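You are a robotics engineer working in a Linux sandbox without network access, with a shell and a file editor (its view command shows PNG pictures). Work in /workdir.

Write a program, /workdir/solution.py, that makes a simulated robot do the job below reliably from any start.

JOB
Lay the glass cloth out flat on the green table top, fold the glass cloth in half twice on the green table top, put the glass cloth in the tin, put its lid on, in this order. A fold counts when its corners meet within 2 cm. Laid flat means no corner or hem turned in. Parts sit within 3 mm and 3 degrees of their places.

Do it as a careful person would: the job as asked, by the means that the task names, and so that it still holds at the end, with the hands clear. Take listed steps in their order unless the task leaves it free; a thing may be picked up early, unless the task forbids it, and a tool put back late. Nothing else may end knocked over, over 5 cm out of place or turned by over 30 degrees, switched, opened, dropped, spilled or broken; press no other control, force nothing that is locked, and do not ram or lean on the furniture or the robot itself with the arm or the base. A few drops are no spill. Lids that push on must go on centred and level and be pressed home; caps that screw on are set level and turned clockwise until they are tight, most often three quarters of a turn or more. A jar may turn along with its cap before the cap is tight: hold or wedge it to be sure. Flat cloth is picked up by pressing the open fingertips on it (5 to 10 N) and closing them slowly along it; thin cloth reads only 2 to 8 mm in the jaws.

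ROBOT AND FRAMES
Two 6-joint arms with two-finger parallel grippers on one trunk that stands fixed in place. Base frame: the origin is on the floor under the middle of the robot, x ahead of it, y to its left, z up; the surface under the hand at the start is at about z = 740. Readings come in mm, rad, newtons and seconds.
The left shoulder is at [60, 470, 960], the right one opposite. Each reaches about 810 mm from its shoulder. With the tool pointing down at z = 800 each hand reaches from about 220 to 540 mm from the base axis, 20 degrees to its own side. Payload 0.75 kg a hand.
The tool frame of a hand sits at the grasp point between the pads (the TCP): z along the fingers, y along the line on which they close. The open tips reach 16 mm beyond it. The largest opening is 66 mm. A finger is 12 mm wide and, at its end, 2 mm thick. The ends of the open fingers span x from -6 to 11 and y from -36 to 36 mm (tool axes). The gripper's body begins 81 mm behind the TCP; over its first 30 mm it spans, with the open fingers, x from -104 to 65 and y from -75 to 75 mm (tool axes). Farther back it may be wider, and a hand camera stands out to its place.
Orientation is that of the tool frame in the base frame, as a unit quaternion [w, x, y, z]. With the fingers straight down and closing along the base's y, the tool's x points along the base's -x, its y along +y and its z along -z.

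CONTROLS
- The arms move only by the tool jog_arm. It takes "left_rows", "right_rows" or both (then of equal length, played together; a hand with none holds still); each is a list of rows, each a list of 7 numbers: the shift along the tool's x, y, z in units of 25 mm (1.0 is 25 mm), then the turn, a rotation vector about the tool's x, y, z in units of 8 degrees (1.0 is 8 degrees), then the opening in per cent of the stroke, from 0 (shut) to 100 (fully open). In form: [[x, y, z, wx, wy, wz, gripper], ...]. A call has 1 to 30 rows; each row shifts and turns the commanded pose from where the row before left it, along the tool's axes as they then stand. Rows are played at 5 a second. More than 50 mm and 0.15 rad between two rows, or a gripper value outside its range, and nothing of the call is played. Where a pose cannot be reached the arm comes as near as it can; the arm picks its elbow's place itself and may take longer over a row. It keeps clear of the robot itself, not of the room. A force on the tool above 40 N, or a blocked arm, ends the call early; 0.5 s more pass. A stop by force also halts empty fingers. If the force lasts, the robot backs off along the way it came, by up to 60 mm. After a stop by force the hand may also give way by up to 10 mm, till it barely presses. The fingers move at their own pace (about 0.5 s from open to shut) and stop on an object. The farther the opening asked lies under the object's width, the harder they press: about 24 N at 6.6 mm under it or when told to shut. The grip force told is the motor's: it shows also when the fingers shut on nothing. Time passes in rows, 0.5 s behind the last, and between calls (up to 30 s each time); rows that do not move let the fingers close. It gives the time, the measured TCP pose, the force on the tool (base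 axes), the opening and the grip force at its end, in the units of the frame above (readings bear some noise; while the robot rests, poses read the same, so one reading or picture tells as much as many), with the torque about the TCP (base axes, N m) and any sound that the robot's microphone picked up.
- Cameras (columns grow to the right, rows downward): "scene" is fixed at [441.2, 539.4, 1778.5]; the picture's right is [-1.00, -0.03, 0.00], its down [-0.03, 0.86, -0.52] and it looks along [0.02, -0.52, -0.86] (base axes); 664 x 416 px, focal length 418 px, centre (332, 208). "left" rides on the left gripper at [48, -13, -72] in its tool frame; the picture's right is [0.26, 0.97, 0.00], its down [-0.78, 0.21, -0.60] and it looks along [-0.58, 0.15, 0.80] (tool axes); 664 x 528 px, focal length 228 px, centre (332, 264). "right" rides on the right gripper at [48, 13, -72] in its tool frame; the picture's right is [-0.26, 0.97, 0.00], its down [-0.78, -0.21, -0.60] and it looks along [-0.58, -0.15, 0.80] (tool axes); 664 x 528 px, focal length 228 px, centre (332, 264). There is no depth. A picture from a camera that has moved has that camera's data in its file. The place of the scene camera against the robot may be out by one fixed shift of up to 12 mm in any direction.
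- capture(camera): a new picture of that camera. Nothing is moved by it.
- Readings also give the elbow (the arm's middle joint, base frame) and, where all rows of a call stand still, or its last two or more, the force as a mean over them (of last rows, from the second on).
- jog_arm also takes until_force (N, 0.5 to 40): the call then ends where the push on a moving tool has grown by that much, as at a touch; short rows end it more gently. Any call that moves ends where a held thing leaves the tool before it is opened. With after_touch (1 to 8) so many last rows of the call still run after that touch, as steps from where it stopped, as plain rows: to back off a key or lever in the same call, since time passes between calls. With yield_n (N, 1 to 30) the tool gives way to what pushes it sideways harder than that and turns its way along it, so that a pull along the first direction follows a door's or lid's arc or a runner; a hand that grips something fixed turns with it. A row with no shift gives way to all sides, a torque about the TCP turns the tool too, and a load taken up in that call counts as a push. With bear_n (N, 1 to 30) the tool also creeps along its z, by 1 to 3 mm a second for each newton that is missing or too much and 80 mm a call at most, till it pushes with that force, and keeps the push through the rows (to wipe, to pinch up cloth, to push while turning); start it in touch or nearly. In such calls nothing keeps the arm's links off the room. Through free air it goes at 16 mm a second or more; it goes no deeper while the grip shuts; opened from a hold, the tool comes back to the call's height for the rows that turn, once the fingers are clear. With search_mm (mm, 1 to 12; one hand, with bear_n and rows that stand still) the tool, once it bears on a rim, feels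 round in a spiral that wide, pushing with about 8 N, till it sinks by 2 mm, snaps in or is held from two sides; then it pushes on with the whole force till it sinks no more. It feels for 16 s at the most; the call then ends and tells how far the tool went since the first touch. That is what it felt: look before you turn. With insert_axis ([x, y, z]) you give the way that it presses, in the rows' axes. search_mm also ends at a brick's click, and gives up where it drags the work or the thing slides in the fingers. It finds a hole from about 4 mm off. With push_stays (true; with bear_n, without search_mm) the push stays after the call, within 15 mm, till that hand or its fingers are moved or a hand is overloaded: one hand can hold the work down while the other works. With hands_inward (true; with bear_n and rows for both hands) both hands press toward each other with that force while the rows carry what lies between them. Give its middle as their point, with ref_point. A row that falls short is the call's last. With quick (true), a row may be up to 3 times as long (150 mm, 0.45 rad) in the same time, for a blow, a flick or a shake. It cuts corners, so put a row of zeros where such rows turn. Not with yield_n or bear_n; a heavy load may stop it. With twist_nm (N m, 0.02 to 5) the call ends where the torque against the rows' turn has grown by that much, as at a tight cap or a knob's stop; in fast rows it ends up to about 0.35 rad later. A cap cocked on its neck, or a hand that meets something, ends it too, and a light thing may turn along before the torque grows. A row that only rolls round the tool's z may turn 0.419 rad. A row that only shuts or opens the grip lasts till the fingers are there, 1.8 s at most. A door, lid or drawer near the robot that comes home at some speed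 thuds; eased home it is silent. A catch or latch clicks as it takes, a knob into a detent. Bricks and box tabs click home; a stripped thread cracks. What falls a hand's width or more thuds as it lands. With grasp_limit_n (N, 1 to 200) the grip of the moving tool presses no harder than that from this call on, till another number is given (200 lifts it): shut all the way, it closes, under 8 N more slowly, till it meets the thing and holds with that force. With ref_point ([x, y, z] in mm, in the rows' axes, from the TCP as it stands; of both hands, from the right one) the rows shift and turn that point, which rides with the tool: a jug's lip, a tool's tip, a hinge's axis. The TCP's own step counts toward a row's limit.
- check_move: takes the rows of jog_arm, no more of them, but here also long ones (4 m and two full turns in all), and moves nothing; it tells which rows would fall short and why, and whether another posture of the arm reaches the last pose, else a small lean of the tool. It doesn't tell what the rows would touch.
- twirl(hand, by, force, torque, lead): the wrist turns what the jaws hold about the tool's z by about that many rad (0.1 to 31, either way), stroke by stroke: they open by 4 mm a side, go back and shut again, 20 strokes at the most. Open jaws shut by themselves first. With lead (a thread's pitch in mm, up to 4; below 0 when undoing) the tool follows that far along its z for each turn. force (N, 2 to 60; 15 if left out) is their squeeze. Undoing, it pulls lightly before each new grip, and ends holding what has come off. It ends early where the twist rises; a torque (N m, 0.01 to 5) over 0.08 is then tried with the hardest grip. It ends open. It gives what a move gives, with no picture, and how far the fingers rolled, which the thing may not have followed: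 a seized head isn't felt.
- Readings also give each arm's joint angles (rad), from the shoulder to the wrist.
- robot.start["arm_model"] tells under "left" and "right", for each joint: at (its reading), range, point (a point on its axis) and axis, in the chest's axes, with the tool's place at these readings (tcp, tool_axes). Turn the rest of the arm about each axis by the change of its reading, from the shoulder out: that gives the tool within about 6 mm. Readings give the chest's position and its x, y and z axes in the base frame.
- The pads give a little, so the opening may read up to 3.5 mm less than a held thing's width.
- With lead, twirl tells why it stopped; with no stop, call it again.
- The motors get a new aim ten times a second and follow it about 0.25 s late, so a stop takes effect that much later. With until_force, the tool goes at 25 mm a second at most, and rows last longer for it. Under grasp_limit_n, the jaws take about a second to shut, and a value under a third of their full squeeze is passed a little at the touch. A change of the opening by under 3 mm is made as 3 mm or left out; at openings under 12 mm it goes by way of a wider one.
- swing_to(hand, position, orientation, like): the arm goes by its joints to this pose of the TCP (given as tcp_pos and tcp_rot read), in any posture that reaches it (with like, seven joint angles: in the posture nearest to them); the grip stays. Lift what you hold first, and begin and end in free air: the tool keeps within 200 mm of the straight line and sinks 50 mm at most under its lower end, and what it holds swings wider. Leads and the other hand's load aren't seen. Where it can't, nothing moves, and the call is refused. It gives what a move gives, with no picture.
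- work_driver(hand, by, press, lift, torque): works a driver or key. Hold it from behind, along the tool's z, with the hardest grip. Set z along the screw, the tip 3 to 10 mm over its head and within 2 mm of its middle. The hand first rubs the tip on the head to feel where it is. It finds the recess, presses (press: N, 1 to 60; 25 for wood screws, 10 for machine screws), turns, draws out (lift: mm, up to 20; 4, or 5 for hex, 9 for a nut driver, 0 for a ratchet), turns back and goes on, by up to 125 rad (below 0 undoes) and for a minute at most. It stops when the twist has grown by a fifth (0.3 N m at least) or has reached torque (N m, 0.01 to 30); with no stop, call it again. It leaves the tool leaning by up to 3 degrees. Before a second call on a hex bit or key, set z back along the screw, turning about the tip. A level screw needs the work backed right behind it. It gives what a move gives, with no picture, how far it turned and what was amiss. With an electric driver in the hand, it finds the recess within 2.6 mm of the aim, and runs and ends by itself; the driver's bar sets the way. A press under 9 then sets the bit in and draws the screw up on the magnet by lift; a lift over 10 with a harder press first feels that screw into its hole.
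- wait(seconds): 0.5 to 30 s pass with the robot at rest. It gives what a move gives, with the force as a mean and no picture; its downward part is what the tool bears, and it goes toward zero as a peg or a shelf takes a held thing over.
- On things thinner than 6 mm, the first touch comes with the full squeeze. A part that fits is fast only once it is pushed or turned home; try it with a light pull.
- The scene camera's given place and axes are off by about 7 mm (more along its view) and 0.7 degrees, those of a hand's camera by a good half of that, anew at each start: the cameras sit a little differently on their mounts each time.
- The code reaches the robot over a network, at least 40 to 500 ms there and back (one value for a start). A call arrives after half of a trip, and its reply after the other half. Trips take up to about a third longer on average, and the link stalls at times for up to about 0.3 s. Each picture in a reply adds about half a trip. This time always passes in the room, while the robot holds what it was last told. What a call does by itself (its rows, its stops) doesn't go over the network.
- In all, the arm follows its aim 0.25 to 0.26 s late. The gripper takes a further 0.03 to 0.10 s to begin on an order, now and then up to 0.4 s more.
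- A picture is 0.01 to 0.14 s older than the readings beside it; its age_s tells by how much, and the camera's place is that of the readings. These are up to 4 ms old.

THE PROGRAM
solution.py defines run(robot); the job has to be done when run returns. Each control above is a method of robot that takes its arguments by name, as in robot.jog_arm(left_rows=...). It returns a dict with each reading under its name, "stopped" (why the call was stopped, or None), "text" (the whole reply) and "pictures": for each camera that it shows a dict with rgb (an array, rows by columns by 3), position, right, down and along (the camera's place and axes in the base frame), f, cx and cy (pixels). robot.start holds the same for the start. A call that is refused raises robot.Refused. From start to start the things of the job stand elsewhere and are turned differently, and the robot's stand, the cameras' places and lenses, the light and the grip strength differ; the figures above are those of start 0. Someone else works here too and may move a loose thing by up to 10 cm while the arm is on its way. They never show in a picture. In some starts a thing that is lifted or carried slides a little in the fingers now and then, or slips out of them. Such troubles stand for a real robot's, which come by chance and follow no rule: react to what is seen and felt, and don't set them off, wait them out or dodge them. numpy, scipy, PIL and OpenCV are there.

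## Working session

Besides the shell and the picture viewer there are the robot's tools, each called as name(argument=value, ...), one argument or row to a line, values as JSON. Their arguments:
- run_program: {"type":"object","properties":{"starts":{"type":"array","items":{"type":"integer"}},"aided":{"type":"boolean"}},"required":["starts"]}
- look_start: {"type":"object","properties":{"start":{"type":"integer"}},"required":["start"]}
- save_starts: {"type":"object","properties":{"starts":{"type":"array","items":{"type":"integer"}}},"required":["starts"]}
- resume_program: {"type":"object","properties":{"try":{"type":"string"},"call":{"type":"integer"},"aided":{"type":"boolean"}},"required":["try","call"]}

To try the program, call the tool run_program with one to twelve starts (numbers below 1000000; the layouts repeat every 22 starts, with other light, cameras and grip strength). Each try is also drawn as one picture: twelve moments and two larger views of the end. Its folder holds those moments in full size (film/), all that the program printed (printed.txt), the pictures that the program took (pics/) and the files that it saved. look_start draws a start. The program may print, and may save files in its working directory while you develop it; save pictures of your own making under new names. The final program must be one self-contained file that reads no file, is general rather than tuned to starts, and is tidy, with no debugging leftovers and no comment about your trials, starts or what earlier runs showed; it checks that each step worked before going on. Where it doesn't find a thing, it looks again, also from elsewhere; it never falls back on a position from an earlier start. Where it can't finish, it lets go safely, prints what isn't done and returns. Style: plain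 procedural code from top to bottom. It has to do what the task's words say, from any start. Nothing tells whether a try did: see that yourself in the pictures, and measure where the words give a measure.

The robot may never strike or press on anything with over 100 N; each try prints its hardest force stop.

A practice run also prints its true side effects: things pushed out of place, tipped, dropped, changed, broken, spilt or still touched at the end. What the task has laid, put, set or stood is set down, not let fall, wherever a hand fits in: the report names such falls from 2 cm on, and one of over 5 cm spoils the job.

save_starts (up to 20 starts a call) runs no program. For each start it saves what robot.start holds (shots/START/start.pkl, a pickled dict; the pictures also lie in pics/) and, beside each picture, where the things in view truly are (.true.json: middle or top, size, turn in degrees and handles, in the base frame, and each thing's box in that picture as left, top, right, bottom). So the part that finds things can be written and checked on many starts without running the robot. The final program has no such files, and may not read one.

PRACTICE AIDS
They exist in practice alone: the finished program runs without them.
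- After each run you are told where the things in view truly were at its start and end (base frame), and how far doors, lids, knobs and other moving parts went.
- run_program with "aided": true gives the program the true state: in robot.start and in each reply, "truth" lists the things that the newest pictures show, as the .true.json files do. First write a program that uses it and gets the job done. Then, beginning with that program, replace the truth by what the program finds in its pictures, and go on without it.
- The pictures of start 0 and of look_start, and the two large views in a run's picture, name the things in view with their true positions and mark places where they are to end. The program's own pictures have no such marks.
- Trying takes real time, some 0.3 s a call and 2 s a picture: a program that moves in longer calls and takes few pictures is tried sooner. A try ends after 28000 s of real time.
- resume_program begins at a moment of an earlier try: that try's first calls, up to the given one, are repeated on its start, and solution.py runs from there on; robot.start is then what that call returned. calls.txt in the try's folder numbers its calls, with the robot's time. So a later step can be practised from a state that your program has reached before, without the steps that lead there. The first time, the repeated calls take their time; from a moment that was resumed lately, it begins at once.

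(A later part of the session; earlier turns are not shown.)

```bash
cd /workdir; cat dev/parts/p2* dev/parts/p3*
```

```text
# ---------------------------------------------------------------- pictures

def colour_classes(shot):
    """Sort the pixels into green table, blue tinware and white or red cloth."""
    smooth = cv2.GaussianBlur(shot["rgb"].astype(np.float32), (0, 0), 0.7)
    log = np.log(smooth + 6)
    green = log[..., 1] - (log[..., 0] + log[..., 2]) / 2
    blue = log[..., 2] - log[..., 0]
    table = (green > 0.14) & (smooth[..., 1] > 70)
    if shot["camera"] not in state["table colour"] or table.mean() > 0.2:
        state["table colour"][shot["camera"]] = [
            np.median(channel[table]) for channel in (green, blue, smooth[..., 1])]
    green0, blue0, light = state["table colour"][shot["camera"]]
    shot["smooth"], shot["light"] = smooth, light
    shot["green"] = (green > green0 - 0.11) & (smooth[..., 1] > 0.2 * light)
    shot["blue"] = ~shot["green"] & (blue > blue0 + 0.14) & (smooth[..., 2] > 0.12 * light)
    shot["white"] = ~shot["green"] & (blue < blue0 + 0.06) & (smooth.max(axis=2) > 0.55 * light)
    red = log[..., 0] - log[..., 1]
    shot["red"] = np.clip(red - np.median(red[shot["white"]]) if shot["white"].any() else red, 0, 0.5)


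def prepare(camera, picture):
    shot = {"camera": camera, "rgb": picture["rgb"], "f": picture["f"],
            "centre": np.array([picture["cx"], picture["cy"]], float),
            "position": np.array(picture["position"], float),
            "axes": np.array([picture[k] for k in ("right", "down", "along")], float).T}
    colour_classes(shot)
    if camera in HANDS:
        shot["tcp"], shot["tool"] = read_pose(camera)
        shot["lines"] = joint_lines(camera, shot["tcp"], shot["tool"])
        if grip_width(camera) > 60:
            measure_mount(shot)
    return shot


def snap(camera):
    reply = state["robot"].capture(camera=camera)
    record(camera, reply)  #D
    return prepare(camera, reply["pictures"][camera])


def camera_pose(shot):
    """The calibrated place and axes of the camera that took the picture."""
    camera = shot["camera"]
    offsets = state["offsets"][camera]
    if camera == "scene":
        turn = cv2.Rodrigues(np.radians(offsets[3:]))[0]
        return shot["position"] + offsets[:3], turn @ shot["axes"]
    turn, shift = misalignment(shot["lines"], offsets)
    position = shot["position"] + shot["tool"] @ state["mount"][camera]
    return turn @ position + shift, turn @ shot["axes"]


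def project(shot, points, camera=None):
    position, axes = camera or camera_pose(shot)
    seen = (points - position) @ axes
    return seen[..., :2] / np.maximum(seen[..., 2:], 1.0) * shot["f"] + shot["centre"]


def on_plane(shot, pixels, z):
    """Where the rays through these pixels meet the level plane at height z."""
    position, axes = camera_pose(shot)
    flat = (np.atleast_2d(pixels) - shot["centre"]) / shot["f"]
    rays = np.c_[flat, np.ones(len(flat))] @ axes.T
    return position[:2] + rays[:, :2] * (z - position[2]) / np.minimum(rays[:, 2:], -0.05)


def measure_mount(shot):
    """Learn how the camera sits on its hand from the open fingertips in the picture."""
    hand = shot["camera"]
    half = grip_width(hand) / 2 + 0.5
    tips = shot["tcp"] + np.array([[8.6, half, 16.7], [8.6, -half, 16.7]]) @ shot["tool"].T

    def seen_with(mount):
        return project(shot, tips, (shot["position"] + shot["tool"] @ mount, shot["axes"]))

    nominal, found = seen_with(np.zeros(3)), []
    for pixel, opposite in zip(nominal, nominal[::-1]):
        left, top = (pixel - 32).astype(int)
        window = shot["smooth"][top:top + 65, left:left + 65].max(axis=2)
        dark, bright = np.percentile(window, [6, 65])
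        if dark > 0.6 * bright:
            return
        rows, cols = np.nonzero(largest_blob(window < (dark + bright) / 2))
        end = np.argmax(0.6 * np.sign(opposite[0] - pixel[0]) * cols - rows)
        if min(cols[end], rows[end], 64 - cols[end]) < 3:
            return
        found.append([left + cols[end] + 0.5, top + rows[end] + 0.5])
    fit = least_squares(lambda mount: (seen_with(mount) - found).ravel(), np.zeros(3))
    if np.abs(fit.fun).max() < 2 and np.linalg.norm(fit.x) < 14:
        state["mounts seen"][hand].append(fit.x)
        state["mount"][hand] = np.median(state["mounts seen"][hand], axis=0)


def largest_blob(mask):
    count, labels, stats, _ = cv2.connectedComponentsWithStats(mask.astype(np.uint8))
    return labels == 1 + np.argmax(stats[1:, 4]) if count > 1 else mask


def outlines(mask):
    found, _ = cv2.findContours(mask.astype(np.uint8), cv2.RETR_EXTERNAL, cv2.CHAIN_APPROX_NONE)
    return sorted((c[:, 0] for c in found), key=cv2.contourArea, reverse=True)


def viewpoint(hand, target, standoff, heading=None, low=0):
    """A pose from which the hand's camera sees the target clear of the fingers."""
    headings = [azimuth(hand, target)] if heading is None else [heading, azimuth(hand, target)]
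    for heading in headings:
        for tilt in range(low, 66, 3):
            axes = tool_axes(heading, tilt)
            lens = target - standoff * axes @ unit([-0.085, 0.0, 1.0])
            tip = lens + axes @ (TIP - [48.0, 0.0, -72.0])
            if within_reach(hand, tip, axes):
                return tip, axes, STROKE
    raise Unfinished("a place is too far off to look at")


# ---------------------------------------------------------------- tin and lid

def solid(kind, place, lift=0.0):
    """Corners of the tin or of the lid's plate, standing at place (x, y, yaw)."""
    if kind == "tin":
        quarter, levels = [(TIN_HALF - 4.5, TIN_HALF), (TIN_HALF, TIN_HALF - 4.5)], (TABLE, TIN_RIM)
    else:
        quarter, levels = [(LID_HALF, LID_HALF)], (LID_PLATE - 2, LID_PLATE + 0.5)
    corners = np.array([[sx * x, sy * y, z + lift] for x, y in quarter
                        for sx in (1, -1) for sy in (1, -1) for z in levels])
    return corners @ about_z(place[2]).T + at(place, 0)


def hull_distance(corners, pixels):
    """Signed distance of each pixel from the convex outline of the corners."""
    hull = corners[cv2.convexHull(corners.astype(np.float32), returnPoints=False)[:, 0]]
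    sides = np.roll(hull, -1, axis=0) - hull
    normals = np.c_[sides[:, 1], -sides[:, 0]] / np.linalg.norm(sides, axis=1)[:, None]
    return (pixels @ normals.T - (normals * hull).sum(axis=1)).max(axis=1)


def blue_edge(shot, outline):
    """The parts of a blue blob's outline that border on the table, to a fraction of a pixel."""
    along = np.roll(outline, -4, axis=0) - np.roll(outline, 4, axis=0)
    normals = np.c_[-along[:, 1], along[:, 0]] / (np.linalg.norm(along, axis=1)[:, None] + 1e-9)
    probes = outline[:, None] + np.arange(-3, 4.1, 0.5)[:, None] * normals[:, None]
    rows, cols = probes[..., 1], probes[..., 0]
    blueness = shot["smooth"][..., 2] - shot["smooth"][..., 1]
    profile = map_coordinates(blueness, [rows, cols], order=1, mode="nearest")
    inner, outer = profile[:, :2].mean(axis=1), profile[:, -2:].mean(axis=1)
    on_table = map_coordinates(shot["green"].astype(np.uint8), [rows[:, -1], cols[:, -1]], order=0)
    share = np.clip((profile - outer[:, None]) / (inner - outer + 1e-6)[:, None], 0, 1)
    edge = outline + (share.sum(axis=1) * 0.5 - 3.25)[:, None] * normals + 0.5
    return edge[(on_table > 0) & (inner - outer > 15)]


def blue_blobs(shot):
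    """The outlines of all blue things in the picture, and their edges against the table."""
    blobs = [c for c in outlines(shot["blue"]) if cv2.contourArea(c) > 150]
    return blobs, np.vstack([np.zeros((0, 2))] + [blue_edge(shot, c) for c in blobs])


def shows_knob(shot, place):
    """Whether there is something dark where the knob of a lid at this place would be."""
    def brightness(radius, heights):
        probes = np.array([at(place[:2] + radius * direction(angle), z)
                           for angle in range(0, 360, 30) for z in heights])
        return map_coordinates(shot["smooth"][..., 2], project(shot, probes).T[::-1] - 0.5, order=1)

    note("knob", shot["camera"], place, np.percentile(brightness(6, (756, 764, 772)), 30) / np.median(brightness(45, [751])))  #D
    return np.percentile(brightness(6, (756, 764, 772)), 30) < 0.8 * np.median(brightness(45, [751]))


def find(shot, kind, near=None, lift=0.0):
    """Fit the tin or the lid, raised by lift, to the picture. Returns (place, edge pixels) or None."""
    top = lift + (TIN_RIM if kind == "tin" else LID_PLATE)
    blobs, edges = blue_blobs(shot)
    best = None
    for blob in blobs[:4]:
        spread = on_plane(shot, blob, top).astype(np.float32)
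        middle, size, yaw = cv2.minAreaRect(spread)
        starts = [np.array([*middle, yaw])] if 120 < max(size) < 400 else []
        if near is not None and np.median(square_distance(spread, near)) < 170:
            starts.append(np.array(near, float))
        for place in starts:
            for reach in (190, 165):
                edge = edges[square_distance(on_plane(shot, edges, top), place) < reach]
                if len(edge) < 60:
                    break
                edge = edge[::len(edge) // 150 + 1]
                fit = least_squares(lambda p: hull_distance(project(shot, solid(kind, p, lift)), edge),
                                    place, loss="soft_l1", f_scale=0.5)
                place = fit.x
            else:
                scale = np.linalg.norm(camera_pose(shot)[0] - at(place, top)) / shot["f"]
                misfit = np.percentile(np.abs(fit.fun), 70) * scale
                local = (on_plane(shot, edge, top) - place[:2]) @ about_z(place[2])[:2, :2]
                sure = 0.1 < np.mean(np.abs(local[:, 0]) > np.abs(local[:, 1])) < 0.9
                if near is None:
                    likely = shows_knob(shot, place) == (kind == "lid")
                else:
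                    likely = np.linalg.norm(place[:2] - near[:2]) < 150
                if sure and likely and misfit < 18 and (best is None or misfit < best[0]):
                    best = (misfit, place, edge[np.abs(fit.fun) * scale < 3 * misfit + 3])
    note("find", shot["camera"], kind, best and best[:2], best and len(best[2]))  #D
    return best and best[1:]


def calibrate():
    """Fit the scene camera's pose and the joints' offsets to all sightings of tin and lid.

    A sighting is a thing at rest with its edges in pictures from several cameras.
    """
    sightings, cameras = state["sightings"], ("scene",) + HANDS
    spread = np.array([7, 7, 8, 0.45, 0.45, 0.45] + [1.5, 0.6, 0.6, 3.5, 2.5, 4.0] * 2)
    working = {}
    for hand in HANDS:
        tcp = at(state["shoulder"][hand][:2] + 500 * direction(-SIDE[hand] * 40), TABLE + 20)
        working[hand] = tcp, joint_lines(hand, tcp, tool_axes(0))

    def misfits(values):
        state["offsets"].update(zip(cameras, values[:18].reshape(3, 6)))
        terms = [0.3 * values[:18] / spread]
        for hand, (tcp, lines) in working.items():
            turn, shift = misalignment(lines, state["offsets"][hand])
            terms.append(0.3 * (turn @ tcp + shift - tcp) / 4.0)
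        for sighting, place in zip(sightings, values[18:].reshape(-1, 3)):
            sighting["place"] = place
            for shot, edge in sighting["views"]:
                error = hull_distance(project(shot, solid(sighting["kind"], place)), edge)
                terms.append(error / (1 + error ** 2) ** 0.25 * np.sqrt(25 / len(edge)))
        return np.concatenate(terms)

    first = np.concatenate([state["offsets"][c] for c in cameras] + [s["place"] for s in sightings])
    fit = least_squares(misfits, first, max_nfev=25)
    misfits(fit.x)
    note("calibrated", state["offsets"], state["mount"], [s["place"] for s in sightings], fit.cost)  #D


def find_table(shot):
    """The green top's extent: least and greatest x and y."""
    green = cv2.morphologyEx(shot["green"].astype(np.uint8), cv2.MORPH_OPEN, np.ones((5, 5)))
    rim = on_plane(shot, outlines(green)[0] + 0.5, TABLE)
    return np.percentile(rim, [3, 97], axis=0)


# ---------------------------------------------------------------- seeing the cloth

def table_view(shots, centre, half, cell, z=TABLE + 2):
    """A plan of the table about centre, each cell from the picture that sees it best.

    It holds the cloth's outline in steps of 1 mm, counter-clockwise, for each point
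    of it whether bare table is seen beside it, and how red the cloth is in each cell.
    """
    steps = np.arange(-half, half + cell / 2, cell)
    grid = np.dstack(np.meshgrid(centre[0] + steps, centre[1] + steps, [z]))
    best, share, red = np.zeros((3,) + grid.shape[:2])
    picture = np.zeros(grid.shape, np.uint8)  #D
    for shot in shots:
        pixels = (project(shot, grid) - 0.5).astype(np.float32)
        tinware = cv2.morphologyEx(shot["blue"].astype(np.uint8), cv2.MORPH_OPEN, np.ones((7, 7)))
        masks = shot["white"], shot["green"] | (tinware > 0)
        known = cv2.morphologyEx((masks[0] | masks[1]).astype(np.uint8), cv2.MORPH_OPEN, np.ones((3, 3)))
        white, green = (cv2.remap((mask * known).astype(np.float32), pixels, None, cv2.INTER_LINEAR)
                        for mask in masks)
        ray = camera_pose(shot)[0] - grid
        merit = (white + green > 0.8) * ray[..., 2] ** 2 / np.linalg.norm(ray, axis=2) ** 3
        picture[(merit > best) | (best == 0)] = cv2.remap(shot["rgb"], pixels, None, cv2.INTER_LINEAR)[(merit > best) | (best == 0)]  #D
        share = np.where(merit > best, white / (white + green + 1e-6), share)
        red = np.where(merit > best, cv2.remap(shot["red"], pixels, None, cv2.INTER_LINEAR), red)
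        best = np.maximum(best, merit)
    on_top = np.all((grid[..., :2] > state["top"][0] + 4) & (grid[..., :2] < state["top"][1] + 3), axis=2)
    view = {"origin": grid[0, 0, :2], "cell": cell, "known": (best > 0) & on_top, "outline": None}
    view["rgb"] = picture  #D
    cloth = (view["known"] & (share > 0.5)).astype(np.uint8)
    bare = (view["known"] & (share <= 0.5)).astype(np.uint8)
    view["cloth"], view["red"] = cloth.astype(float), cloth * red
    size = 2 * int(1 + 4 / cell) + 1
    cloth = cv2.morphologyEx(cloth, cv2.MORPH_CLOSE, np.ones((size, size))) & (1 - bare)
    blobs = outlines(cloth)
    if not blobs or cv2.contourArea(blobs[0]) * cell ** 2 < 400:
        return view
    ring = blobs[0][::-1]
    seen = cv2.dilate(bare, np.ones((size + 4, size + 4)))[ring[:, 1], ring[:, 0]]
    ring = gaussian_filter1d(view["origin"] + cell * ring, 0.8, axis=0, mode="wrap")
    arc = np.r_[0, np.cumsum(np.linalg.norm(np.diff(ring, axis=0), axis=1))]
    even = np.arange(0.0, arc[-1])
    view["outline"] = np.c_[np.interp(even, arc, ring[:, 0]), np.interp(even, arc, ring[:, 1])]
    view["seen"] = np.interp(even, arc, seen) > 0.5
    moments = cv2.moments(view["outline"].astype(np.float32))
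    view["area"] = moments["m00"]
    view["centre"] = np.array([moments["m10"], moments["m01"]]) / moments["m00"]
    return view


def opening_angles(outline, span):
    """The inner angle at each point of an outline, between the points span mm either side."""
    ahead = np.roll(outline, -span, axis=0) - outline
    behind = np.roll(outline, span, axis=0) - outline
    angles = (bearing(behind.T) - bearing(ahead.T)) % 360
    return angles, bearing(ahead.T) + angles / 2


def corners_of(view, widest=150):
    """The pointed places of the cloth's outline."""
    outline = view["outline"]
    if outline is None:
        return []
    fine, _ = opening_angles(outline, 14)
    middle, inward = opening_angles(outline, 30)
    coarse, _ = opening_angles(outline, 60)
    pointed = (fine + middle) / 2
    corners = []
    for index in np.argsort(pointed):
        if pointed[index] > widest:
            break
        around = np.arange(index - 22, index + 23) % len(outline)
        if pointed[index] <= pointed[around].min() and view["seen"][around[10:-10]].mean() > 0.8:
            corners.append({"place": outline[index], "inward": inward[index], "index": index,
                            "angles": np.array([fine[index], middle[index], coarse[index]])})
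    return corners


def redness(view, starts, inward):
    """How red the cloth is, on average, along a line from each of the starts toward that bearing."""
    points = starts[:, None] + np.arange(6.0, 56.0)[:, None] * direction(inward)
    cells = ((points - view["origin"]) / view["cell"]).T[::-1]
    red, cloth = (map_coordinates(view[key], cells, order=1).sum(axis=0) for key in ("red", "cloth"))
    return red / np.maximum(cloth, 20)


def first_stripe(view, corner, along, across):
    """How far from a corner the stripes begin that cross one of its edges, and how regular they are (0 to 0.7)."""
    steps = np.arange(8.0, 8 + 2 * STRIPE_PITCH)
    red = redness(view, corner + steps[:, None] * along, bearing(across))
    wave = (red - red.mean()) @ np.exp(2j * np.pi * steps / STRIPE_PITCH)
    return np.angle(wave) / (2 * np.pi) * STRIPE_PITCH, abs(wave) / (np.abs(red - red.mean()).sum() + 1e-6)


def depth_inside(view, place, inward):
    """How far a place lies inside the edge of the cloth that has this inward direction, or None."""
    if view["outline"] is None:
        return None
    run = np.array([inward[1], -inward[0]])
    heading = unit(np.roll(view["outline"], -3, axis=0) - np.roll(view["outline"], 3, axis=0))
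    offsets = place - view["outline"]
    edge = view["seen"] & (heading @ run > 0.85) & (np.abs(offsets @ run) < 35)
    return np.median(offsets[edge] @ inward) if edge.sum() > 8 else None


def rectangle(view, angle):
    """The corners of a rectangle of cloth whose far side lies toward about that bearing.

    They are the near left, near right, far right and far left one, each where two sides
    would meet. A corner tells how far the cloth falls short of it and how bent the side after it is.
    """
    outline = view["outline"]
    angle += wrapped(cv2.minAreaRect(outline.astype(np.float32))[2] - angle, 90)
    ends = [np.argmax(outline @ direction(angle + turn)) for turn in (135, 225, 315, 45)]
    lines, bends = [], []
    for first, last in zip(ends, np.roll(ends, -1)):
        side = np.roll(outline, -first, axis=0)[:(last - first) % len(outline)]
        if len(side) < 60:
            return None
        side = side[len(side) // 7:-(len(side) // 7)]
        normal = np.linalg.svd(side - side.mean(axis=0), full_matrices=False)[2][1]
        lines.append(np.r_[normal, side.mean(axis=0) @ normal])
        bends.append(np.abs(side @ normal - lines[-1][2]).max())
    meeting = np.stack([np.roll(lines, 1, axis=0), lines], axis=1)
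    if np.abs(np.linalg.det(meeting[..., :2])).min() < 0.7:
        return None
    places = np.linalg.solve(meeting[..., :2], meeting[..., 2:])[..., 0]
    ahead = np.roll(places, -1, axis=0) - places
    inward = unit(ahead) - np.roll(unit(ahead), 1, axis=0)
    return [{"place": place, "inward": bearing(way), "side": np.linalg.norm(side), "bend": bend,
             "missing": -cv2.pointPolygonTest(outline.astype(np.float32), place.tolist(), True)}
            for place, way, side, bend in zip(places, inward, ahead, bends)]
```

```bash
cd /workdir; cat dev/parts/p5*
```

```text
# ---------------------------------------------------------------- handling the cloth

NEAR_HEM = 258.0
CARRYING_ANGLES = np.mgrid[-120:121:10, -40:81:5, -40:41:10].reshape(3, -1)
CARRYING_AXES = tool_axes(*CARRYING_ANGLES)
# By what is pinched: its layers, the opening, how far inside the edges the outer fingertip and the
# fingers' middle come down at least, by how many degrees the outer finger dips, and how much standing upright counts.
PINCHES = {"corner": (1, 32.0, -3.0, 9.0, 0.0, 1.0), "top": (2, 32.0, 9.0, 14.0, 0.0, 1.0),
           "sheet": (1, 43.0, 0.0, 12.0, 0.0, 1.0), "pad": (4, 66.0, -9.0, 0.0, 4.8, 1.0),
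           "free": (2, 43.0, -14.0, (0.0, 14.0), 2.5, 8.0), "joined": (2, 43.0, -14.0, (0.0, 12.0), 0.5, 1.0)}


def survey(centre=None):
    """Look at the whole cloth with both hands; returns its plan."""
    for attempt in range(4):
        if centre is None:
            if attempt:
                park(HANDS)
            view = table_view([snap("scene")], state["top"].mean(axis=0), 510, 3.0)
            if view["outline"] is None or view["area"] < 0.08 * CLOTH ** 2:
                continue
            centre = view["centre"]
        travel({hand: viewpoint(hand, at(centre + [0, SIDE[hand] * 125], TABLE), 370,
                                heading=-SIDE[hand] * 90, low=15) for hand in HANDS})
        view = table_view([snap(camera) for camera in HANDS + ("scene",)], centre, 330, 1.5)
        true_cloth("survey")  #D
        if view["outline"] is None or view["area"] < 0.12 * CLOTH ** 2:
            centre = None
        elif np.linalg.norm(view["centre"] - centre) > 70 and attempt < 3:
            centre = view["centre"]
        else:
            return view
    raise Unfinished("the cloth is nowhere to be seen")


def spot_at(place, inward, edges, kind, care=1.0, **more):
    """How to pinch the cloth at a place on its outline, inside the edges that have these inward bearings.

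    The fingers close along the last edge; care tells how much that matters.
    """
    how = zip(("layers", "opening", "margin", "inset", "dip", "upright"), PINCHES[kind])
    return dict(how, place=place, inward=inward, edges=np.array([direction(edge) for edge in edges]),
                heading=edges[-1], kind=kind, care=care, **more)


def corner_spot(corner, toward, kind="corner", **options):
    """A spot in a corner, with the fingers closing along that edge which runs nearer to the bearing toward."""
    inward = corner["inward"]
    turn = np.copysign(45, wrapped(toward - inward))
    return dict(corner, **spot_at(corner["place"], inward, [inward + turn, inward - turn], kind, **options))


def hem_spots(left, right, **options):
    """The spots at which the hands take a hem by its corners."""
    run = bearing(left["place"] - right["place"])
    return {"left": corner_spot(left, run + 180, **options), "right": corner_spot(right, run, **options)}


def pinch_place(spot, axes=None):
    """The place between the open fingertips."""
    closing = direction(spot["heading"] + 90 if axes is None else bearing(axes[:, 1]))
    insets = np.maximum(spot["margin"] + spot["opening"] / 2 * np.abs(spot["edges"] @ closing), spot["inset"])
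    return spot["place"] + insets @ spot["edges"]


def plan_pinch(spots):
    """The tool axes with which the hands can pinch their spots together and their cost, or None."""
    turn, tilt = (grid.ravel() for grid in np.meshgrid(np.arange(-180, 180, 5), np.arange(-20, 41, 4)))
    tips, ways = {}, {}
    for hand, spot in spots.items():
        tips[hand] = at(pinch_place(spot), TABLE)
        heading = spot["heading"] + turn
        costs = (spot["upright"] * (tilt ** 2 / 30 + 0.3 * np.abs(tilt))
                 + spot["care"] * np.abs(wrapped(turn, 180))
                 + 0.15 * np.maximum(np.abs(wrapped(heading - azimuth(hand, tips[hand]))) - 75, 0))
        roll = spot["dip"] * spot["edges"][0] @ direction(heading + 90)
        ways[hand] = postures(hand, tips[hand], tool_axes(heading, tilt, roll), costs, 12)
    return keep_apart(tips, ways)


def over(spot, axes):
    return at(pinch_place(spot, axes), TABLE + 75) - at(axes[:, 2], 0) * 60, axes, STROKE


def hover_over(spots):
    """Bring the open hands over their spots. Returns the axes in which they are to pinch, or None."""
    axes, _ = plan_pinch(spots) or (None, None)
    arrived = axes and travel({hand: over(spots[hand], axes[hand]) for hand in spots}, height=865.0)
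    return axes if arrived else None


def to_middle_line(view, spot, place):
    """The step along a spot's edge from a place on it to the cloth's middle line, which runs beside a stripe.

    It is nil for spots that are not meant to lie on that line.
    """
    if "stripe" not in spot:
        return np.zeros(2)
    steps = np.arange(-21, 21.1, 0.5)[:, None] * spot["stripe"]
    profile = gaussian_filter1d(redness(view, place + STRIPE / 2 * spot["stripe"] + steps, spot["inward"]), 5)
    note("stripe", steps[np.argmax(profile)] @ spot["stripe"], 100 * profile.max(), 100 * np.median(profile))  #D
    return steps[np.argmax(profile)] * (profile.max() > np.median(profile) + 0.02)


def spot_below(hand, spot):
    """Find the corner or edge of a spot again from close by. Returns the spot as seen, or None."""
    view, inward = table_view([snap(hand)], spot["place"], 110, 0.7), direction(spot["inward"])
    costs = [(distance(c["place"], spot["place"]) + 0.3 * c["angles"][:2].mean()
              + 0.3 * abs(wrapped(c["inward"] - spot["inward"])), k, c)
             for k, c in enumerate(corners_of(view, widest=160))
             if distance(c["place"], spot["place"]) < 40 and abs(wrapped(c["inward"] - spot["inward"])) < 60]
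    draw("hover" + hand[0], view, [spot["place"]], [(c["place"], c["place"] + 20 * direction(c["inward"])) for _, _, c in sorted(costs)[:1]])  #D
    note("corner", hand, spot["place"], costs and min(costs)[2])  #D
    if costs and len(spot["edges"]) == 2:
        return dict(spot, place=min(costs)[2]["place"])
    if view["outline"] is None or not view["seen"].any():
        return None
    offsets = view["outline"][view["seen"]] - spot["place"]
    nearest = offsets[np.argmin(np.linalg.norm(offsets, axis=1))]
    place = spot["place"] + nearest @ inward * inward
    return dict(spot, place=place + to_middle_line(view, spot, place)) if np.linalg.norm(nearest) < 18 else None


def holds_cloth(hand):
    return 0.35 < grip_width(hand) < 14


def upward_force(hand):
    return state["readings"].get(hand + "_mean force", state["readings"][hand + "_force"])[2]


def press(places, floor=TABLE):
    """Lower the fingertips from just over a floor until they push on it.

    An arm gives way both up and outward, so its aim sinks and draws in alike.
    """
    free = {hand: upward_force(hand) for hand in places}
    out = {hand: place - state["shoulder"][hand][:2] for hand, place in places.items()}
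    spring = {hand: (np.linalg.norm(out[hand]) / 430) ** 2 for hand in places}
    depths = {hand: 5 * spring[hand] - 1 for hand in places}
    for _ in range(6):
        move({hand: (at(places[hand] - 0.6 * (depths[hand] + 2) * unit(out[hand]), floor - depths[hand]), None, None)
              for hand in places}, speed=50, rest=3)
        weak = [hand for hand in places if upward_force(hand) - free[hand] < 5]
        note("pressed", {hand: (pose_of(hand)[0] - at(place, TABLE), upward_force(hand) - free[hand]) for hand, place in places.items()})  #D
        if not weak:
            break
        depths.update({hand: depths[hand] + 2 + 2 * spring[hand] for hand in weak})


def close_slowly(spots):
    """Close the fingers a little with each row, so that the cloth rises between them.

    A hand moves and rolls meanwhile, so that its inner finger stays put and the outer one
    keeps to the table and pushes the edge. Returns by how much it moves.
    """
    paths, drift = {}, {}
    for hand, spot in spots.items():
        (tip, axes), inward = aim_of(hand), at(spot["edges"][0], 0)
        closing = at(direction(bearing(axes[:, 1])), 0)
        drift[hand], paths[hand] = (spot["opening"] / 2 - 2) * (closing @ inward) * closing - UP, []
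        for share in (0.2, 0.4, 0.6, 0.8, 1.0):
            opening = spot["opening"] * (1 - share) + 24 * share
            roll = np.radians(spot["dip"]) * (spot["opening"] / max(opening, 28) - 1) * np.cross(inward, UP)
            paths[hand].append((tip + share * drift[hand], cv2.Rodrigues(roll)[0] @ axes, opening))
    if not follow(paths):
        move({hand: path[-1] for hand, path in paths.items()}, speed=60)
    move({hand: (None, None, 14) for hand in spots})
    set_grip(spots, 0)
    return drift


def jammed(hand, layers):
    """Whether a piece of cloth stands crosswise between the fingers, so that they don't clamp the other layers."""
    return layers > 1 and grip_width(hand) > 2 * PLY * layers + 2.8


def landing_error(hand, spot):
    """The step that would take the fingers, which press on the cloth, to their place in a spot."""
    tip, inward = pose_of(hand)[0][:2], spot["edges"][0]
    if "stripe" in spot:
        return to_middle_line(table_view([snap(hand)], tip, 70, 0.7), spot, tip - spot["inset"] * inward)
    depth = depth_inside(table_view([snap(hand)], tip, 70, 0.7), tip, inward) if spot["dip"] else None
    note("depth", hand, depth)  #D
    return np.zeros(2) if depth is None else np.clip(spot["margin"] + spot["opening"] / 2 - depth, -12, 12) * inward


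def press_on(spots, axes):
    """Press the open fingertips on the cloth at spots. Returns the places that the hands aim at for it.

    A first descent shows how far the arms trail; the second comes the same way and allows for it.
    """
    def descend(places, **options):
        follow({hand: [(at(place + 9 * direction(azimuth(hand, place) + 90), TABLE + 42),
                        axes[hand], spots[hand]["opening"]), (at(place, TABLE + 24), None, None),
                       (at(place, TABLE + 11 + 2 * spots[hand]["layers"]), None, None)]
                for hand, place in places.items()}, speed=130, **options)

    aims = {hand: pinch_place(spot, axes[hand]) for hand, spot in spots.items()}
    descend(aims)
    places = {hand: 2 * aim - pose_of(hand)[0][:2] for hand, aim in aims.items()}
    astray = dict(places)
    for _ in range(4):
        descend(astray, rest=3)
        note("landing", {hand: pose_of(hand)[0] - at(aim, TABLE) for hand, aim in aims.items()})  #D
        press(astray, TABLE + 4 * any(spots[hand]["layers"] > 1 for hand in astray))
        for hand in list(astray):
            miss = landing_error(hand, spots[hand])
            if np.linalg.norm(miss) < 2.6:
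                del astray[hand]
            else:
                astray[hand] = places[hand] = places[hand] + 0.8 * miss
        if not astray:
            break
    return places


def pinch(spots, places):
    """Close the fingers that press on spots, and lift the pleats a little."""
    state["pinched"].update({hand: pose_of(hand) for hand in spots})
    drift = close_slowly(spots)
    for _ in range(2):
        stuck = [hand for hand, spot in spots.items() if jammed(hand, spot["layers"])]
        if stuck:
            note("REBITE", {hand: grip_width(hand) for hand in stuck})  #D
            set_grip(stuck, 22)
            set_grip(stuck, 0)
    note("closed", {hand: (pose_of(hand)[0] - at(place, TABLE), grip_width(hand)) for hand, place in places.items()})  #D
    move({hand: (at(place + drift[hand][:2], TABLE + 14), None, None) for hand, place in places.items()}, speed=60, rest=3)
    note("lifted", [grip_width(hand) for hand in places])  #D


def take(spots):
    """Look closely at spots, note where they are seen and pinch them. Returns whether all are held."""
    def failed_at(hands):
        state["failed"] += [spots[hand]["place"] for hand in hands]
        state["misses"] += 1
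        return False

    axes = hover_over(spots)
    seen = {hand: axes and spot_below(hand, spot) for hand, spot in spots.items()}
    if not all(seen.values()):
        return failed_at(hand for hand in spots if not seen[hand])
    if not all(within_reach(hand, at(pinch_place(spot, axes[hand]), TABLE), axes[hand])
               for hand, spot in seen.items()):
        axes = hover_over(seen)
        if not axes:
            return failed_at(spots)
    spots.update(seen)
    pinch(spots, press_on(spots, axes))
    for _ in range(2):
        empty = [hand for hand in spots if not holds_cloth(hand)]
        if not empty:
            break
        note("EMPTY", empty)  #D
        move({hand: over(spots[hand], axes[hand]) for hand in empty})
        for hand in empty:
            spot = spot_below(hand, spots[hand]) or spots[hand]
            spots[hand] = dict(spot, opening=min(spot["opening"] + 6, STROKE), inset=np.add(spot["inset"], 4))
        again = {hand: spots[hand] for hand in empty}
        pinch(again, press_on(again, axes))
    empty = [hand for hand in spots if not holds_cloth(hand)]
    if empty:
        let_go(spots)
        return failed_at(empty)
    state["failed"], state["misses"] = [], 0
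    return True


def draw_up(hands, floor=TABLE):
    """Raise the open fingers out of the cloth, and part the hands if they are close."""
    tips = {hand: at(aim_of(hand)[0], floor + 90) for hand in hands}
    room = {hand: 40 * unit(tips[hand] - tips.get(OTHER[hand], tips[hand])) for hand in hands}
    follow({hand: [(drawn_in(hand, tip, aim_of(hand)[1]), None, None)
                   for tip in (tips[hand] - 40 * UP, tips[hand] + room[hand] * (hands_apart() < 220))]
            for hand in hands}, speed=150)


def let_go(hands, floor=TABLE, opening=42):
    """Open the fingers just over a floor and draw them up."""
    move({hand: (at(aim_of(hand)[0], floor + 4 + 17 * abs(aim_of(hand)[1][2, 1])), None, None)
          for hand in hands}, speed=100)
    set_grip(hands, opening)
    draw_up(hands, floor)


def sweep_out():
    """Let go of a hem and brush its corners outward."""
    tips = {hand: aim_of(hand)[0][:2] for hand in HANDS}
    move({hand: (at(tips[hand], TABLE + 3), None, None) for hand in HANDS}, speed=100)
    set_grip(HANDS, 24)
    move({hand: (at(tips[hand] + 38 * unit(tips[hand] - tips[OTHER[hand]]), TABLE + 8), None, None)
          for hand in HANDS}, speed=70)
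    draw_up(HANDS)


def ways_to_slide(hand, start, pivot, shift, turn, floor):
    """The ways (tips, axes, cost) in which a hand can turn what it presses at start about pivot and shift it."""
    shares = np.linspace(0, 1, 7)
    tips = np.array([at(pivot + share ** 1.5 * shift + about_z(share * turn)[:2, :2] @ (start - pivot), floor)
                     for share in shares])
    for askew in range(-60, 61, 20):
        headings = azimuth(hand, tips[3]) + askew + (shares - 0.5) * turn
        tilts = [least_tilt(hand, tip, heading, margin=8) for tip, heading in zip(tips, headings)]
        if None not in tilts:
            yield tips, tool_axes(headings, tilts), max(tilts) + 0.1 * abs(askew)
< truncated lines 308-321 >
...f slide(choices, pivot, shift, floor=TABLE):
    """Press the open fingertips on the cloth, then turn it about pivot and shift it on the floor.

    Of the choices (places by hand, turn) the first that the hands can follow is taken. Returns whether there is one.
    """
    for starts, turn in choices:
        ways = plan_slide(starts, pivot, shift, turn, floor)
        if not ways:
            continue
        note("slide", starts, turn)  #D
        goals = {hand: (way[0][0] + 90 * UP, way[0][1], 60) for hand, way in ways.items()}
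        travel({hand: goals.get(hand, parking(hand)) for hand in HANDS})
        move({hand: (at(start, floor + 24), None, None) for hand, start in starts.items()}, speed=100, rest=3)
        press(starts, floor + 4)
        follow({hand: [(tip + aim_of(hand)[0] - way[0][0], axes, None) for tip, axes in way]
                for hand, way in ways.items()}, speed=70, rest=1)
        draw_up(starts, floor)
        state["spine"] += turn
        return True
    return False


def either_hand(place, turn=0.0):
    """The choices for sliding the cloth with one hand: the nearer hand and the whole turn first."""
    return [({hand: place}, share * turn) for share in (1.0, 0.5, 0.0)
            for hand in sorted(HANDS, key=lambda hand: -SIDE[hand] * place[1])]


def plan_carry(stations, start=None, upright=True, lean=0.0):
    """Paths through stations (tips by hand) that twist the held cloth least, and their cost.

    The hands stand upright if they can, or else keep the tilt of their pinch; their fingers lean away
    from the robot by lean. Stations out of reach are left out; the cost is then endless.
    """
    def run_of(tips):
        return bearing(tips["left"] - tips["right"]) if len(tips) == 2 else 0.0

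    poses = dict(start or {hand: aim_of(hand) for hand in stations[0]})
    paths, total = {hand: [] for hand in poses}, 0.0
    first_run = run_of({hand: tip for hand, (tip, _) in poses.items()})
    grip = {hand: heading_of(axes) - first_run for hand, (_, axes) in poses.items()}
    tilts = {hand: 0.0 if upright else bearing(-state["pinched"][hand][1][2, ::-2]) for hand in poses}
    for tips in stations:
        height = min(tip[2] for tip in tips.values()) - TABLE
        leaning = cv2.Rodrigues(-np.radians(lean) * at(direction(run_of(tips)), 0))[0]
        ways, weights = {}, [0.35 if upright else 2.5, 0, 0.25 if height > 45 else 2.0]
        for hand, (last_tip, last_axes) in poses.items():
            wanted = grip[hand] + run_of(tips)
            candidates = leaning @ about_z(wanted) @ CARRYING_AXES
            costs = (0.4 * angle_between(candidates, leaning @ tool_axes(wanted, tilts[hand]))
                     + weights @ np.abs(CARRYING_ANGLES) + 0.25 * angle_between(candidates, last_axes))
            unwinding = np.abs(wrist_roll(hand, tips[hand], candidates) - wrist_roll(hand, last_tip, last_axes))
            ways[hand] = postures(hand, tips[hand], candidates, np.where(unwinding < 130, costs, np.inf))
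        plan = keep_apart(tips, ways)
        total += plan[1] if plan else np.inf
        if plan:
            for hand in poses:
                poses[hand] = tips[hand], plan[0][hand]
                paths[hand].append((*poses[hand], None))
    return paths, total


def carry(stations, speed, **options):
    """Take the held cloth through stations. Returns whether it is still held."""
    paths, _ = plan_carry(stations, **options)
    if all(paths.values()):
        follow(paths, speed)
    return all(holds_cloth(hand) for hand in paths)


def dragging(ends, back, drop, floor=TABLE):
    """Stations on which cloth that hangs down by drop is dragged out from ends + back to ends."""
    return [{hand: at(end[:2] + share * np.asarray(back), floor + 7 + rise * drop)
             for hand, end in ends.items()} for share, rise in
            ((1.0, 1.11), (0.98, 1.02), (0.75, 0.82), (0.5, 0.55), (0.25, 0.24), (0.1, 0.07), (0.03, 0.01), (0, 0))]


def abreast(x, z, span):
    """Tips for both hands holding a hem crosswise, z over the table."""
    return {hand: np.array([x, state["middle"] + SIDE[hand] * span / 2, TABLE + z]) for hand in HANDS}


def hands_apart():
    return np.linalg.norm(pose_of("left")[0] - pose_of("right")[0])


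# ---------------------------------------------------------------- laying it flat

def lies_flat(view, leeway):
    """Whether the cloth is a full square with straight hems and all its corners out, give or take leeway."""
    corners = view["area"] > 0.9 * CLOTH ** 2 and rectangle(view, 0)
    note("flat?", corners and [np.array([c[k] for c in corners]) for k in ("side", "missing", "bend")])  #D
    return (bool(corners) and view["area"] > (1.015 - 0.004 * leeway) * CLOTH ** 2
            and all(corner["side"] > CLOTH - 5 - leeway and corner["missing"] < 11 + leeway
                    and corner["bend"] < 7 + leeway for corner in corners))


def bluntness(corner):
    return np.maximum(corner["angles"] - 95, 0).mean()


def failures_at(corner):
    """A cost for each time that pinching has failed there."""
    return 20 * sum(distance(corner["place"], place) < 25 for place in state["failed"])


def likely_hems(view, luck):
    """The pairs of corners that most likely end one hem, the best first.

    In a heap the corners nearest the robot lie free. After the cloth has been laid,
    the corners that hung down (far: 1, near: -1) are truer than those that were held.
    Folded cloth has them across from its spine, where only the top layer is to be taken.
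    Half open cloth has them at the ends of a straight side of full length.
    """
    corners, around, area = corners_of(view), len(view["outline"]), view["area"] / CLOTH ** 2
    heaped = area < 0.45
    for corner in corners:
        offset = corner["place"] - view["centre"]
        trailing = -offset @ direction(state["spine"]) if state["folds"] else offset[0] * (state["hung"] or -heaped)
        corner["doubt"] = luck() + failures_at(corner) + (
            0.5 * bluntness(corner) - 0.4 * trailing if heaped or state["folds"] else bluntness(corner) - 0.025 * trailing)
    options = []
    for left in corners:
        for right in corners:
            gap = left["place"] - right["place"]
            apart, length = abs(wrapped(left["index"] - right["index"], around)), np.linalg.norm(gap)
            askew = abs(wrapped(bearing(gap) - 90))
            full = area < 0.8 and CLOTH - 35 < length and apart < 1.1 * length
            kind = "top" if state["folds"] or full and area < 0.62 else "corner"
            if 60 < length < CLOTH + 25 and askew < 115:
                options.append((left["doubt"] + right["doubt"] + 0.2 * askew
                                + (-45 if full else 200 * max(abs(apart / around - 0.24) - 0.06, 0)),
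                                hem_spots(left, right, kind=kind, care=0.3 if heaped else 1.0)))
    options.sort(key=lambda option: option[0])
    note("options", [(o[0], o[1]["left"]["place"], o[1]["right"]["place"]) for o in options[:3]])  #D
    draw("survey", view, [c["place"] for c in corners], [(o[1]["left"]["place"], o[1]["right"]["place"]) for o in options[:1]])  #D
    return [hem for _, hem in options[:5]]


def length_of(hem):
    return np.linalg.norm(hem["left"]["place"] - hem["right"]["place"])


def pull_corner(pulls):
    """Do the cheapest of the pulls (cost, corner, where to) that a hand can."""
    for _, corner, end in sorted(pulls, key=lambda pull: pull[0] + failures_at(pull[1])):
        if (end[0] < NEAR_HEM + 55 or square_distance(end, state["tin"]) < TIN_HALF + 35
                or square_distance(end, state["lid"]) < LID_HALF + 25):
            continue
        spot, stations = corner_spot(corner, corner["inward"], care=0.1), [at(end, TABLE + 20)]
        for hand in sorted(HANDS, key=lambda hand: -SIDE[hand] * (corner["place"][1] + end[1])):
            plan = plan_pinch({hand: spot})
            if plan and plan_carry([{hand: stations[0]}], {hand: over(spot, plan[0][hand])[:2]})[1] < np.inf:
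                note("pull", hand, corner["place"], end)  #D
                park([OTHER[hand]])
                if take({hand: spot}):
                    carry([{hand: tip} for tip in [aim_of(hand)[0] + 35 * UP] + stations], 120)
                    let_go([hand])
                return
    state["misses"] += 1


def part_corners(view, hem):
    """Draw one end of a hem away from the other, so that there is room for both hands."""
    pulls = []
    for hand, corner in hem.items():
        for angle in range(0, 360, 20):
            for length in (90, 130):
                end = corner["place"] + length * direction(angle)
                gain = (np.linalg.norm(end - hem[OTHER[hand]]["place"])
                        + 0.3 * np.linalg.norm(end - view["centre"]))
                remote = np.linalg.norm(end - [360.0, state["middle"] / 2])
                pulls.append((bluntness(corner) - gain + 0.3 * remote, corner, end))
    pull_corner(pulls)


def fetch_cloth(view, luck):
    """Draw the cloth by one corner toward where both hands reach it."""
    way = np.array([410.0, state["middle"] / 2]) - view["centre"]
    way = way if np.linalg.norm(way) > 40 else 90 * direction(180 + 10 * luck())
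    pull_corner([(0.3 * bluntness(corner) - (corner["place"] - view["centre"]) @ unit(way) + luck(),
                  corner, np.maximum(corner["place"] + way + 25 * unit(way), [NEAR_HEM + 60, -np.inf]))
                 for corner in corners_of(view, widest=165)])


def stretch_hem():
    """Lift the cloth clear of the table and part the hands until its hem is just taut.

    Returns how far apart they are then, or None if the cloth slips out.
    """
    tips = {hand: aim_of(hand)[0] for hand in HANDS}
    span = min(hands_apart() - 8, CLOTH - 75)
    middle = (tips["left"] + tips["right"]) / 2
    lifted = {hand: middle + span / 2 * unit(tips[hand] - middle) + 80 * UP for hand in HANDS}
    held = carry([lifted, abreast(440, 200, span), abreast(440, 400, span)], 220)
    while held and span < CLOTH + 40:
        span += 24 if span < CLOTH - 100 else 12
        held = carry([abreast(440, 400, span)], 120)
        note("span", span, hands_apart(), span - hands_apart())  #D
        if held and span - hands_apart() > 14:
            return hands_apart() + 2
    return span if held else None


def over_the_edge(end, span):
    """Stations on which the hanging cloth dips between table and stand and is drawn out to end.

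    The table's edge wipes open what is turned under.
    """
    edge = state["top"][0, 0]
    return [abreast(x, z, span) for x, z in ((edge - 36, 365), (edge - 36, 250), (edge + 110, 205),
                                             (edge + 220, 100), (end - 45, 24), (end - 12, 10), (end, 7))]


def lay_out(span, inward):
    """Drag the hanging cloth onto the table and let go: away from the robot if that is asked for and can be done.

    Returns about where its centre lies.
    """
    ways = [] if inward else [over_the_edge(x, span) for x in (610, 595, 580)]
    ways += [dragging(abreast(NEAR_HEM + 10, 0, span), [x - NEAR_HEM - 10, 0], CLOTH - 10)
             for x in range(700, 400, -20)]
    stations = next((way for way in ways if plan_carry([way[0], way[-1]])[1] < 260), ways[-1])
    start, end = stations[0]["left"][0], stations[-1]["left"][0]
    state["hung"] = 1 if start > end else -1
    note("lay", start, end)  #D
    if not carry(stations[:1], 200):
        return set_down()
    if carry(stations[1:], 200):
        sweep_out()
    else:
        let_go(HANDS)
    return np.array([end + np.clip(start - end, -CLOTH, CLOTH) / 2, state["middle"]])


def set_down():
    """After a slip, put back what a hand has barely lifted, or drag it out so that its corners come to show."""
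    note("SLIPPED", {hand: (pose_of(hand)[0], grip_width(hand)) for hand in HANDS})  #D
    holding = [hand for hand in HANDS if holds_cloth(hand)]
    if len(holding) != 1:
        return let_go(holding) if holding else None
    hand, empty = holding[0], OTHER[holding[0]]
    tip, axes = aim_of(empty)
    move({empty: (drawn_in(empty, tip + [0, 60 * SIDE[empty], 60], axes), None, STROKE)})
    if aim_of(hand)[0][2] < TABLE + 170:
        carry([{hand: at(state["pinched"][hand][0], TABLE + 20)}], 120)
    else:
        park([empty])
        end = {hand: np.array([NEAR_HEM + 45, state["middle"] + 20 * SIDE[hand]])}
        carry(dragging(end, [330, 0], 1.25 * CLOTH), 200)
    let_go([hand])


def turn_cloth(view, turn):
    """Turn the cloth about its centre, and draw that to the middle of the table."""
    note("TURN", view["centre"], turn)  #D
    on_cloth = view["outline"][np.argmin(distance(view["outline"], view["centre"]))]
    if cv2.pointPolygonTest(view["outline"].astype(np.float32), view["centre"].tolist(), False) > 0:
        on_cloth = view["centre"]
    slide(either_hand(on_cloth, turn), on_cloth, [420.0, max(state["middle"], beside_tin() + 245)] - view["centre"])


def hang_and_lay(view, hem):
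    """Lift the cloth by the hem that the hands hold and drag it out. Returns about where it lies then, or None.

    Cloth that was folded twice is still folded once afterwards.
    """
    area, run = view["area"] / CLOTH ** 2, hem["left"]["place"] - hem["right"]["place"]
    inward = area < 0.6 or (view["centre"] - hem["right"]["place"]) @ [run[1], -run[0]] > 0
    inward = inward and not (state["hung"] > 0 and area > 0.93 and state["lays"] > 1)
    open_to = np.sign(run @ direction(state["spine"] - 90 * SIDE[state["free"]]))
    span = stretch_hem()
    state.update(lays=state["lays"] + 1, pulls=0, spine=-90 * open_to,
                 folds=int(state["folds"] == 2 and bool(span) and span < 0.7 * CLOTH))
    return lay_out(span, inward) if span else set_down()


def spread(view, luck):
    """One step toward a flat cloth: hang it by a hem and drag it out, or draw it to where that can be done.

    Returns about where it lies then, or None.
    """
    hems, centre = likely_hems(view, luck), view["centre"]
    hem = next((hem for hem in hems if plan_pinch(hem)), None)
    is_best = hem and abs(length_of(hem) - length_of(hems[0])) < 0.01
    opened = hems and (view["area"] > 0.6 * CLOTH ** 2 or length_of(hems[0]) > CLOTH - 35)
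    may_pull = state["pulls"] < 2
    state["pulls"] += 1
    if state["misses"] > 1:
        turn_cloth(view, 45)
        centre, state["misses"] = None, 0
    elif hems and length_of(hems[0]) < 150 and abs(centre[1] - state["middle"] / 2) < 170 and may_pull:
        part_corners(view, hems[0])
        state["folds"] = 0
    elif opened and not is_best and may_pull:
        turn_cloth(view, wrapped(180 - bearing((hems[0]["left"]["place"] + hems[0]["right"]["place"]) / 2 - centre)))
        centre, state["hung"] = None, -1
    elif hem is None or not is_best and may_pull:
        fetch_cloth(view, luck)
        centre, state["hung"], state["folds"] = None, 0, 0
    elif take(hem):
        centre = hang_and_lay(view, hem)
    return centre
```

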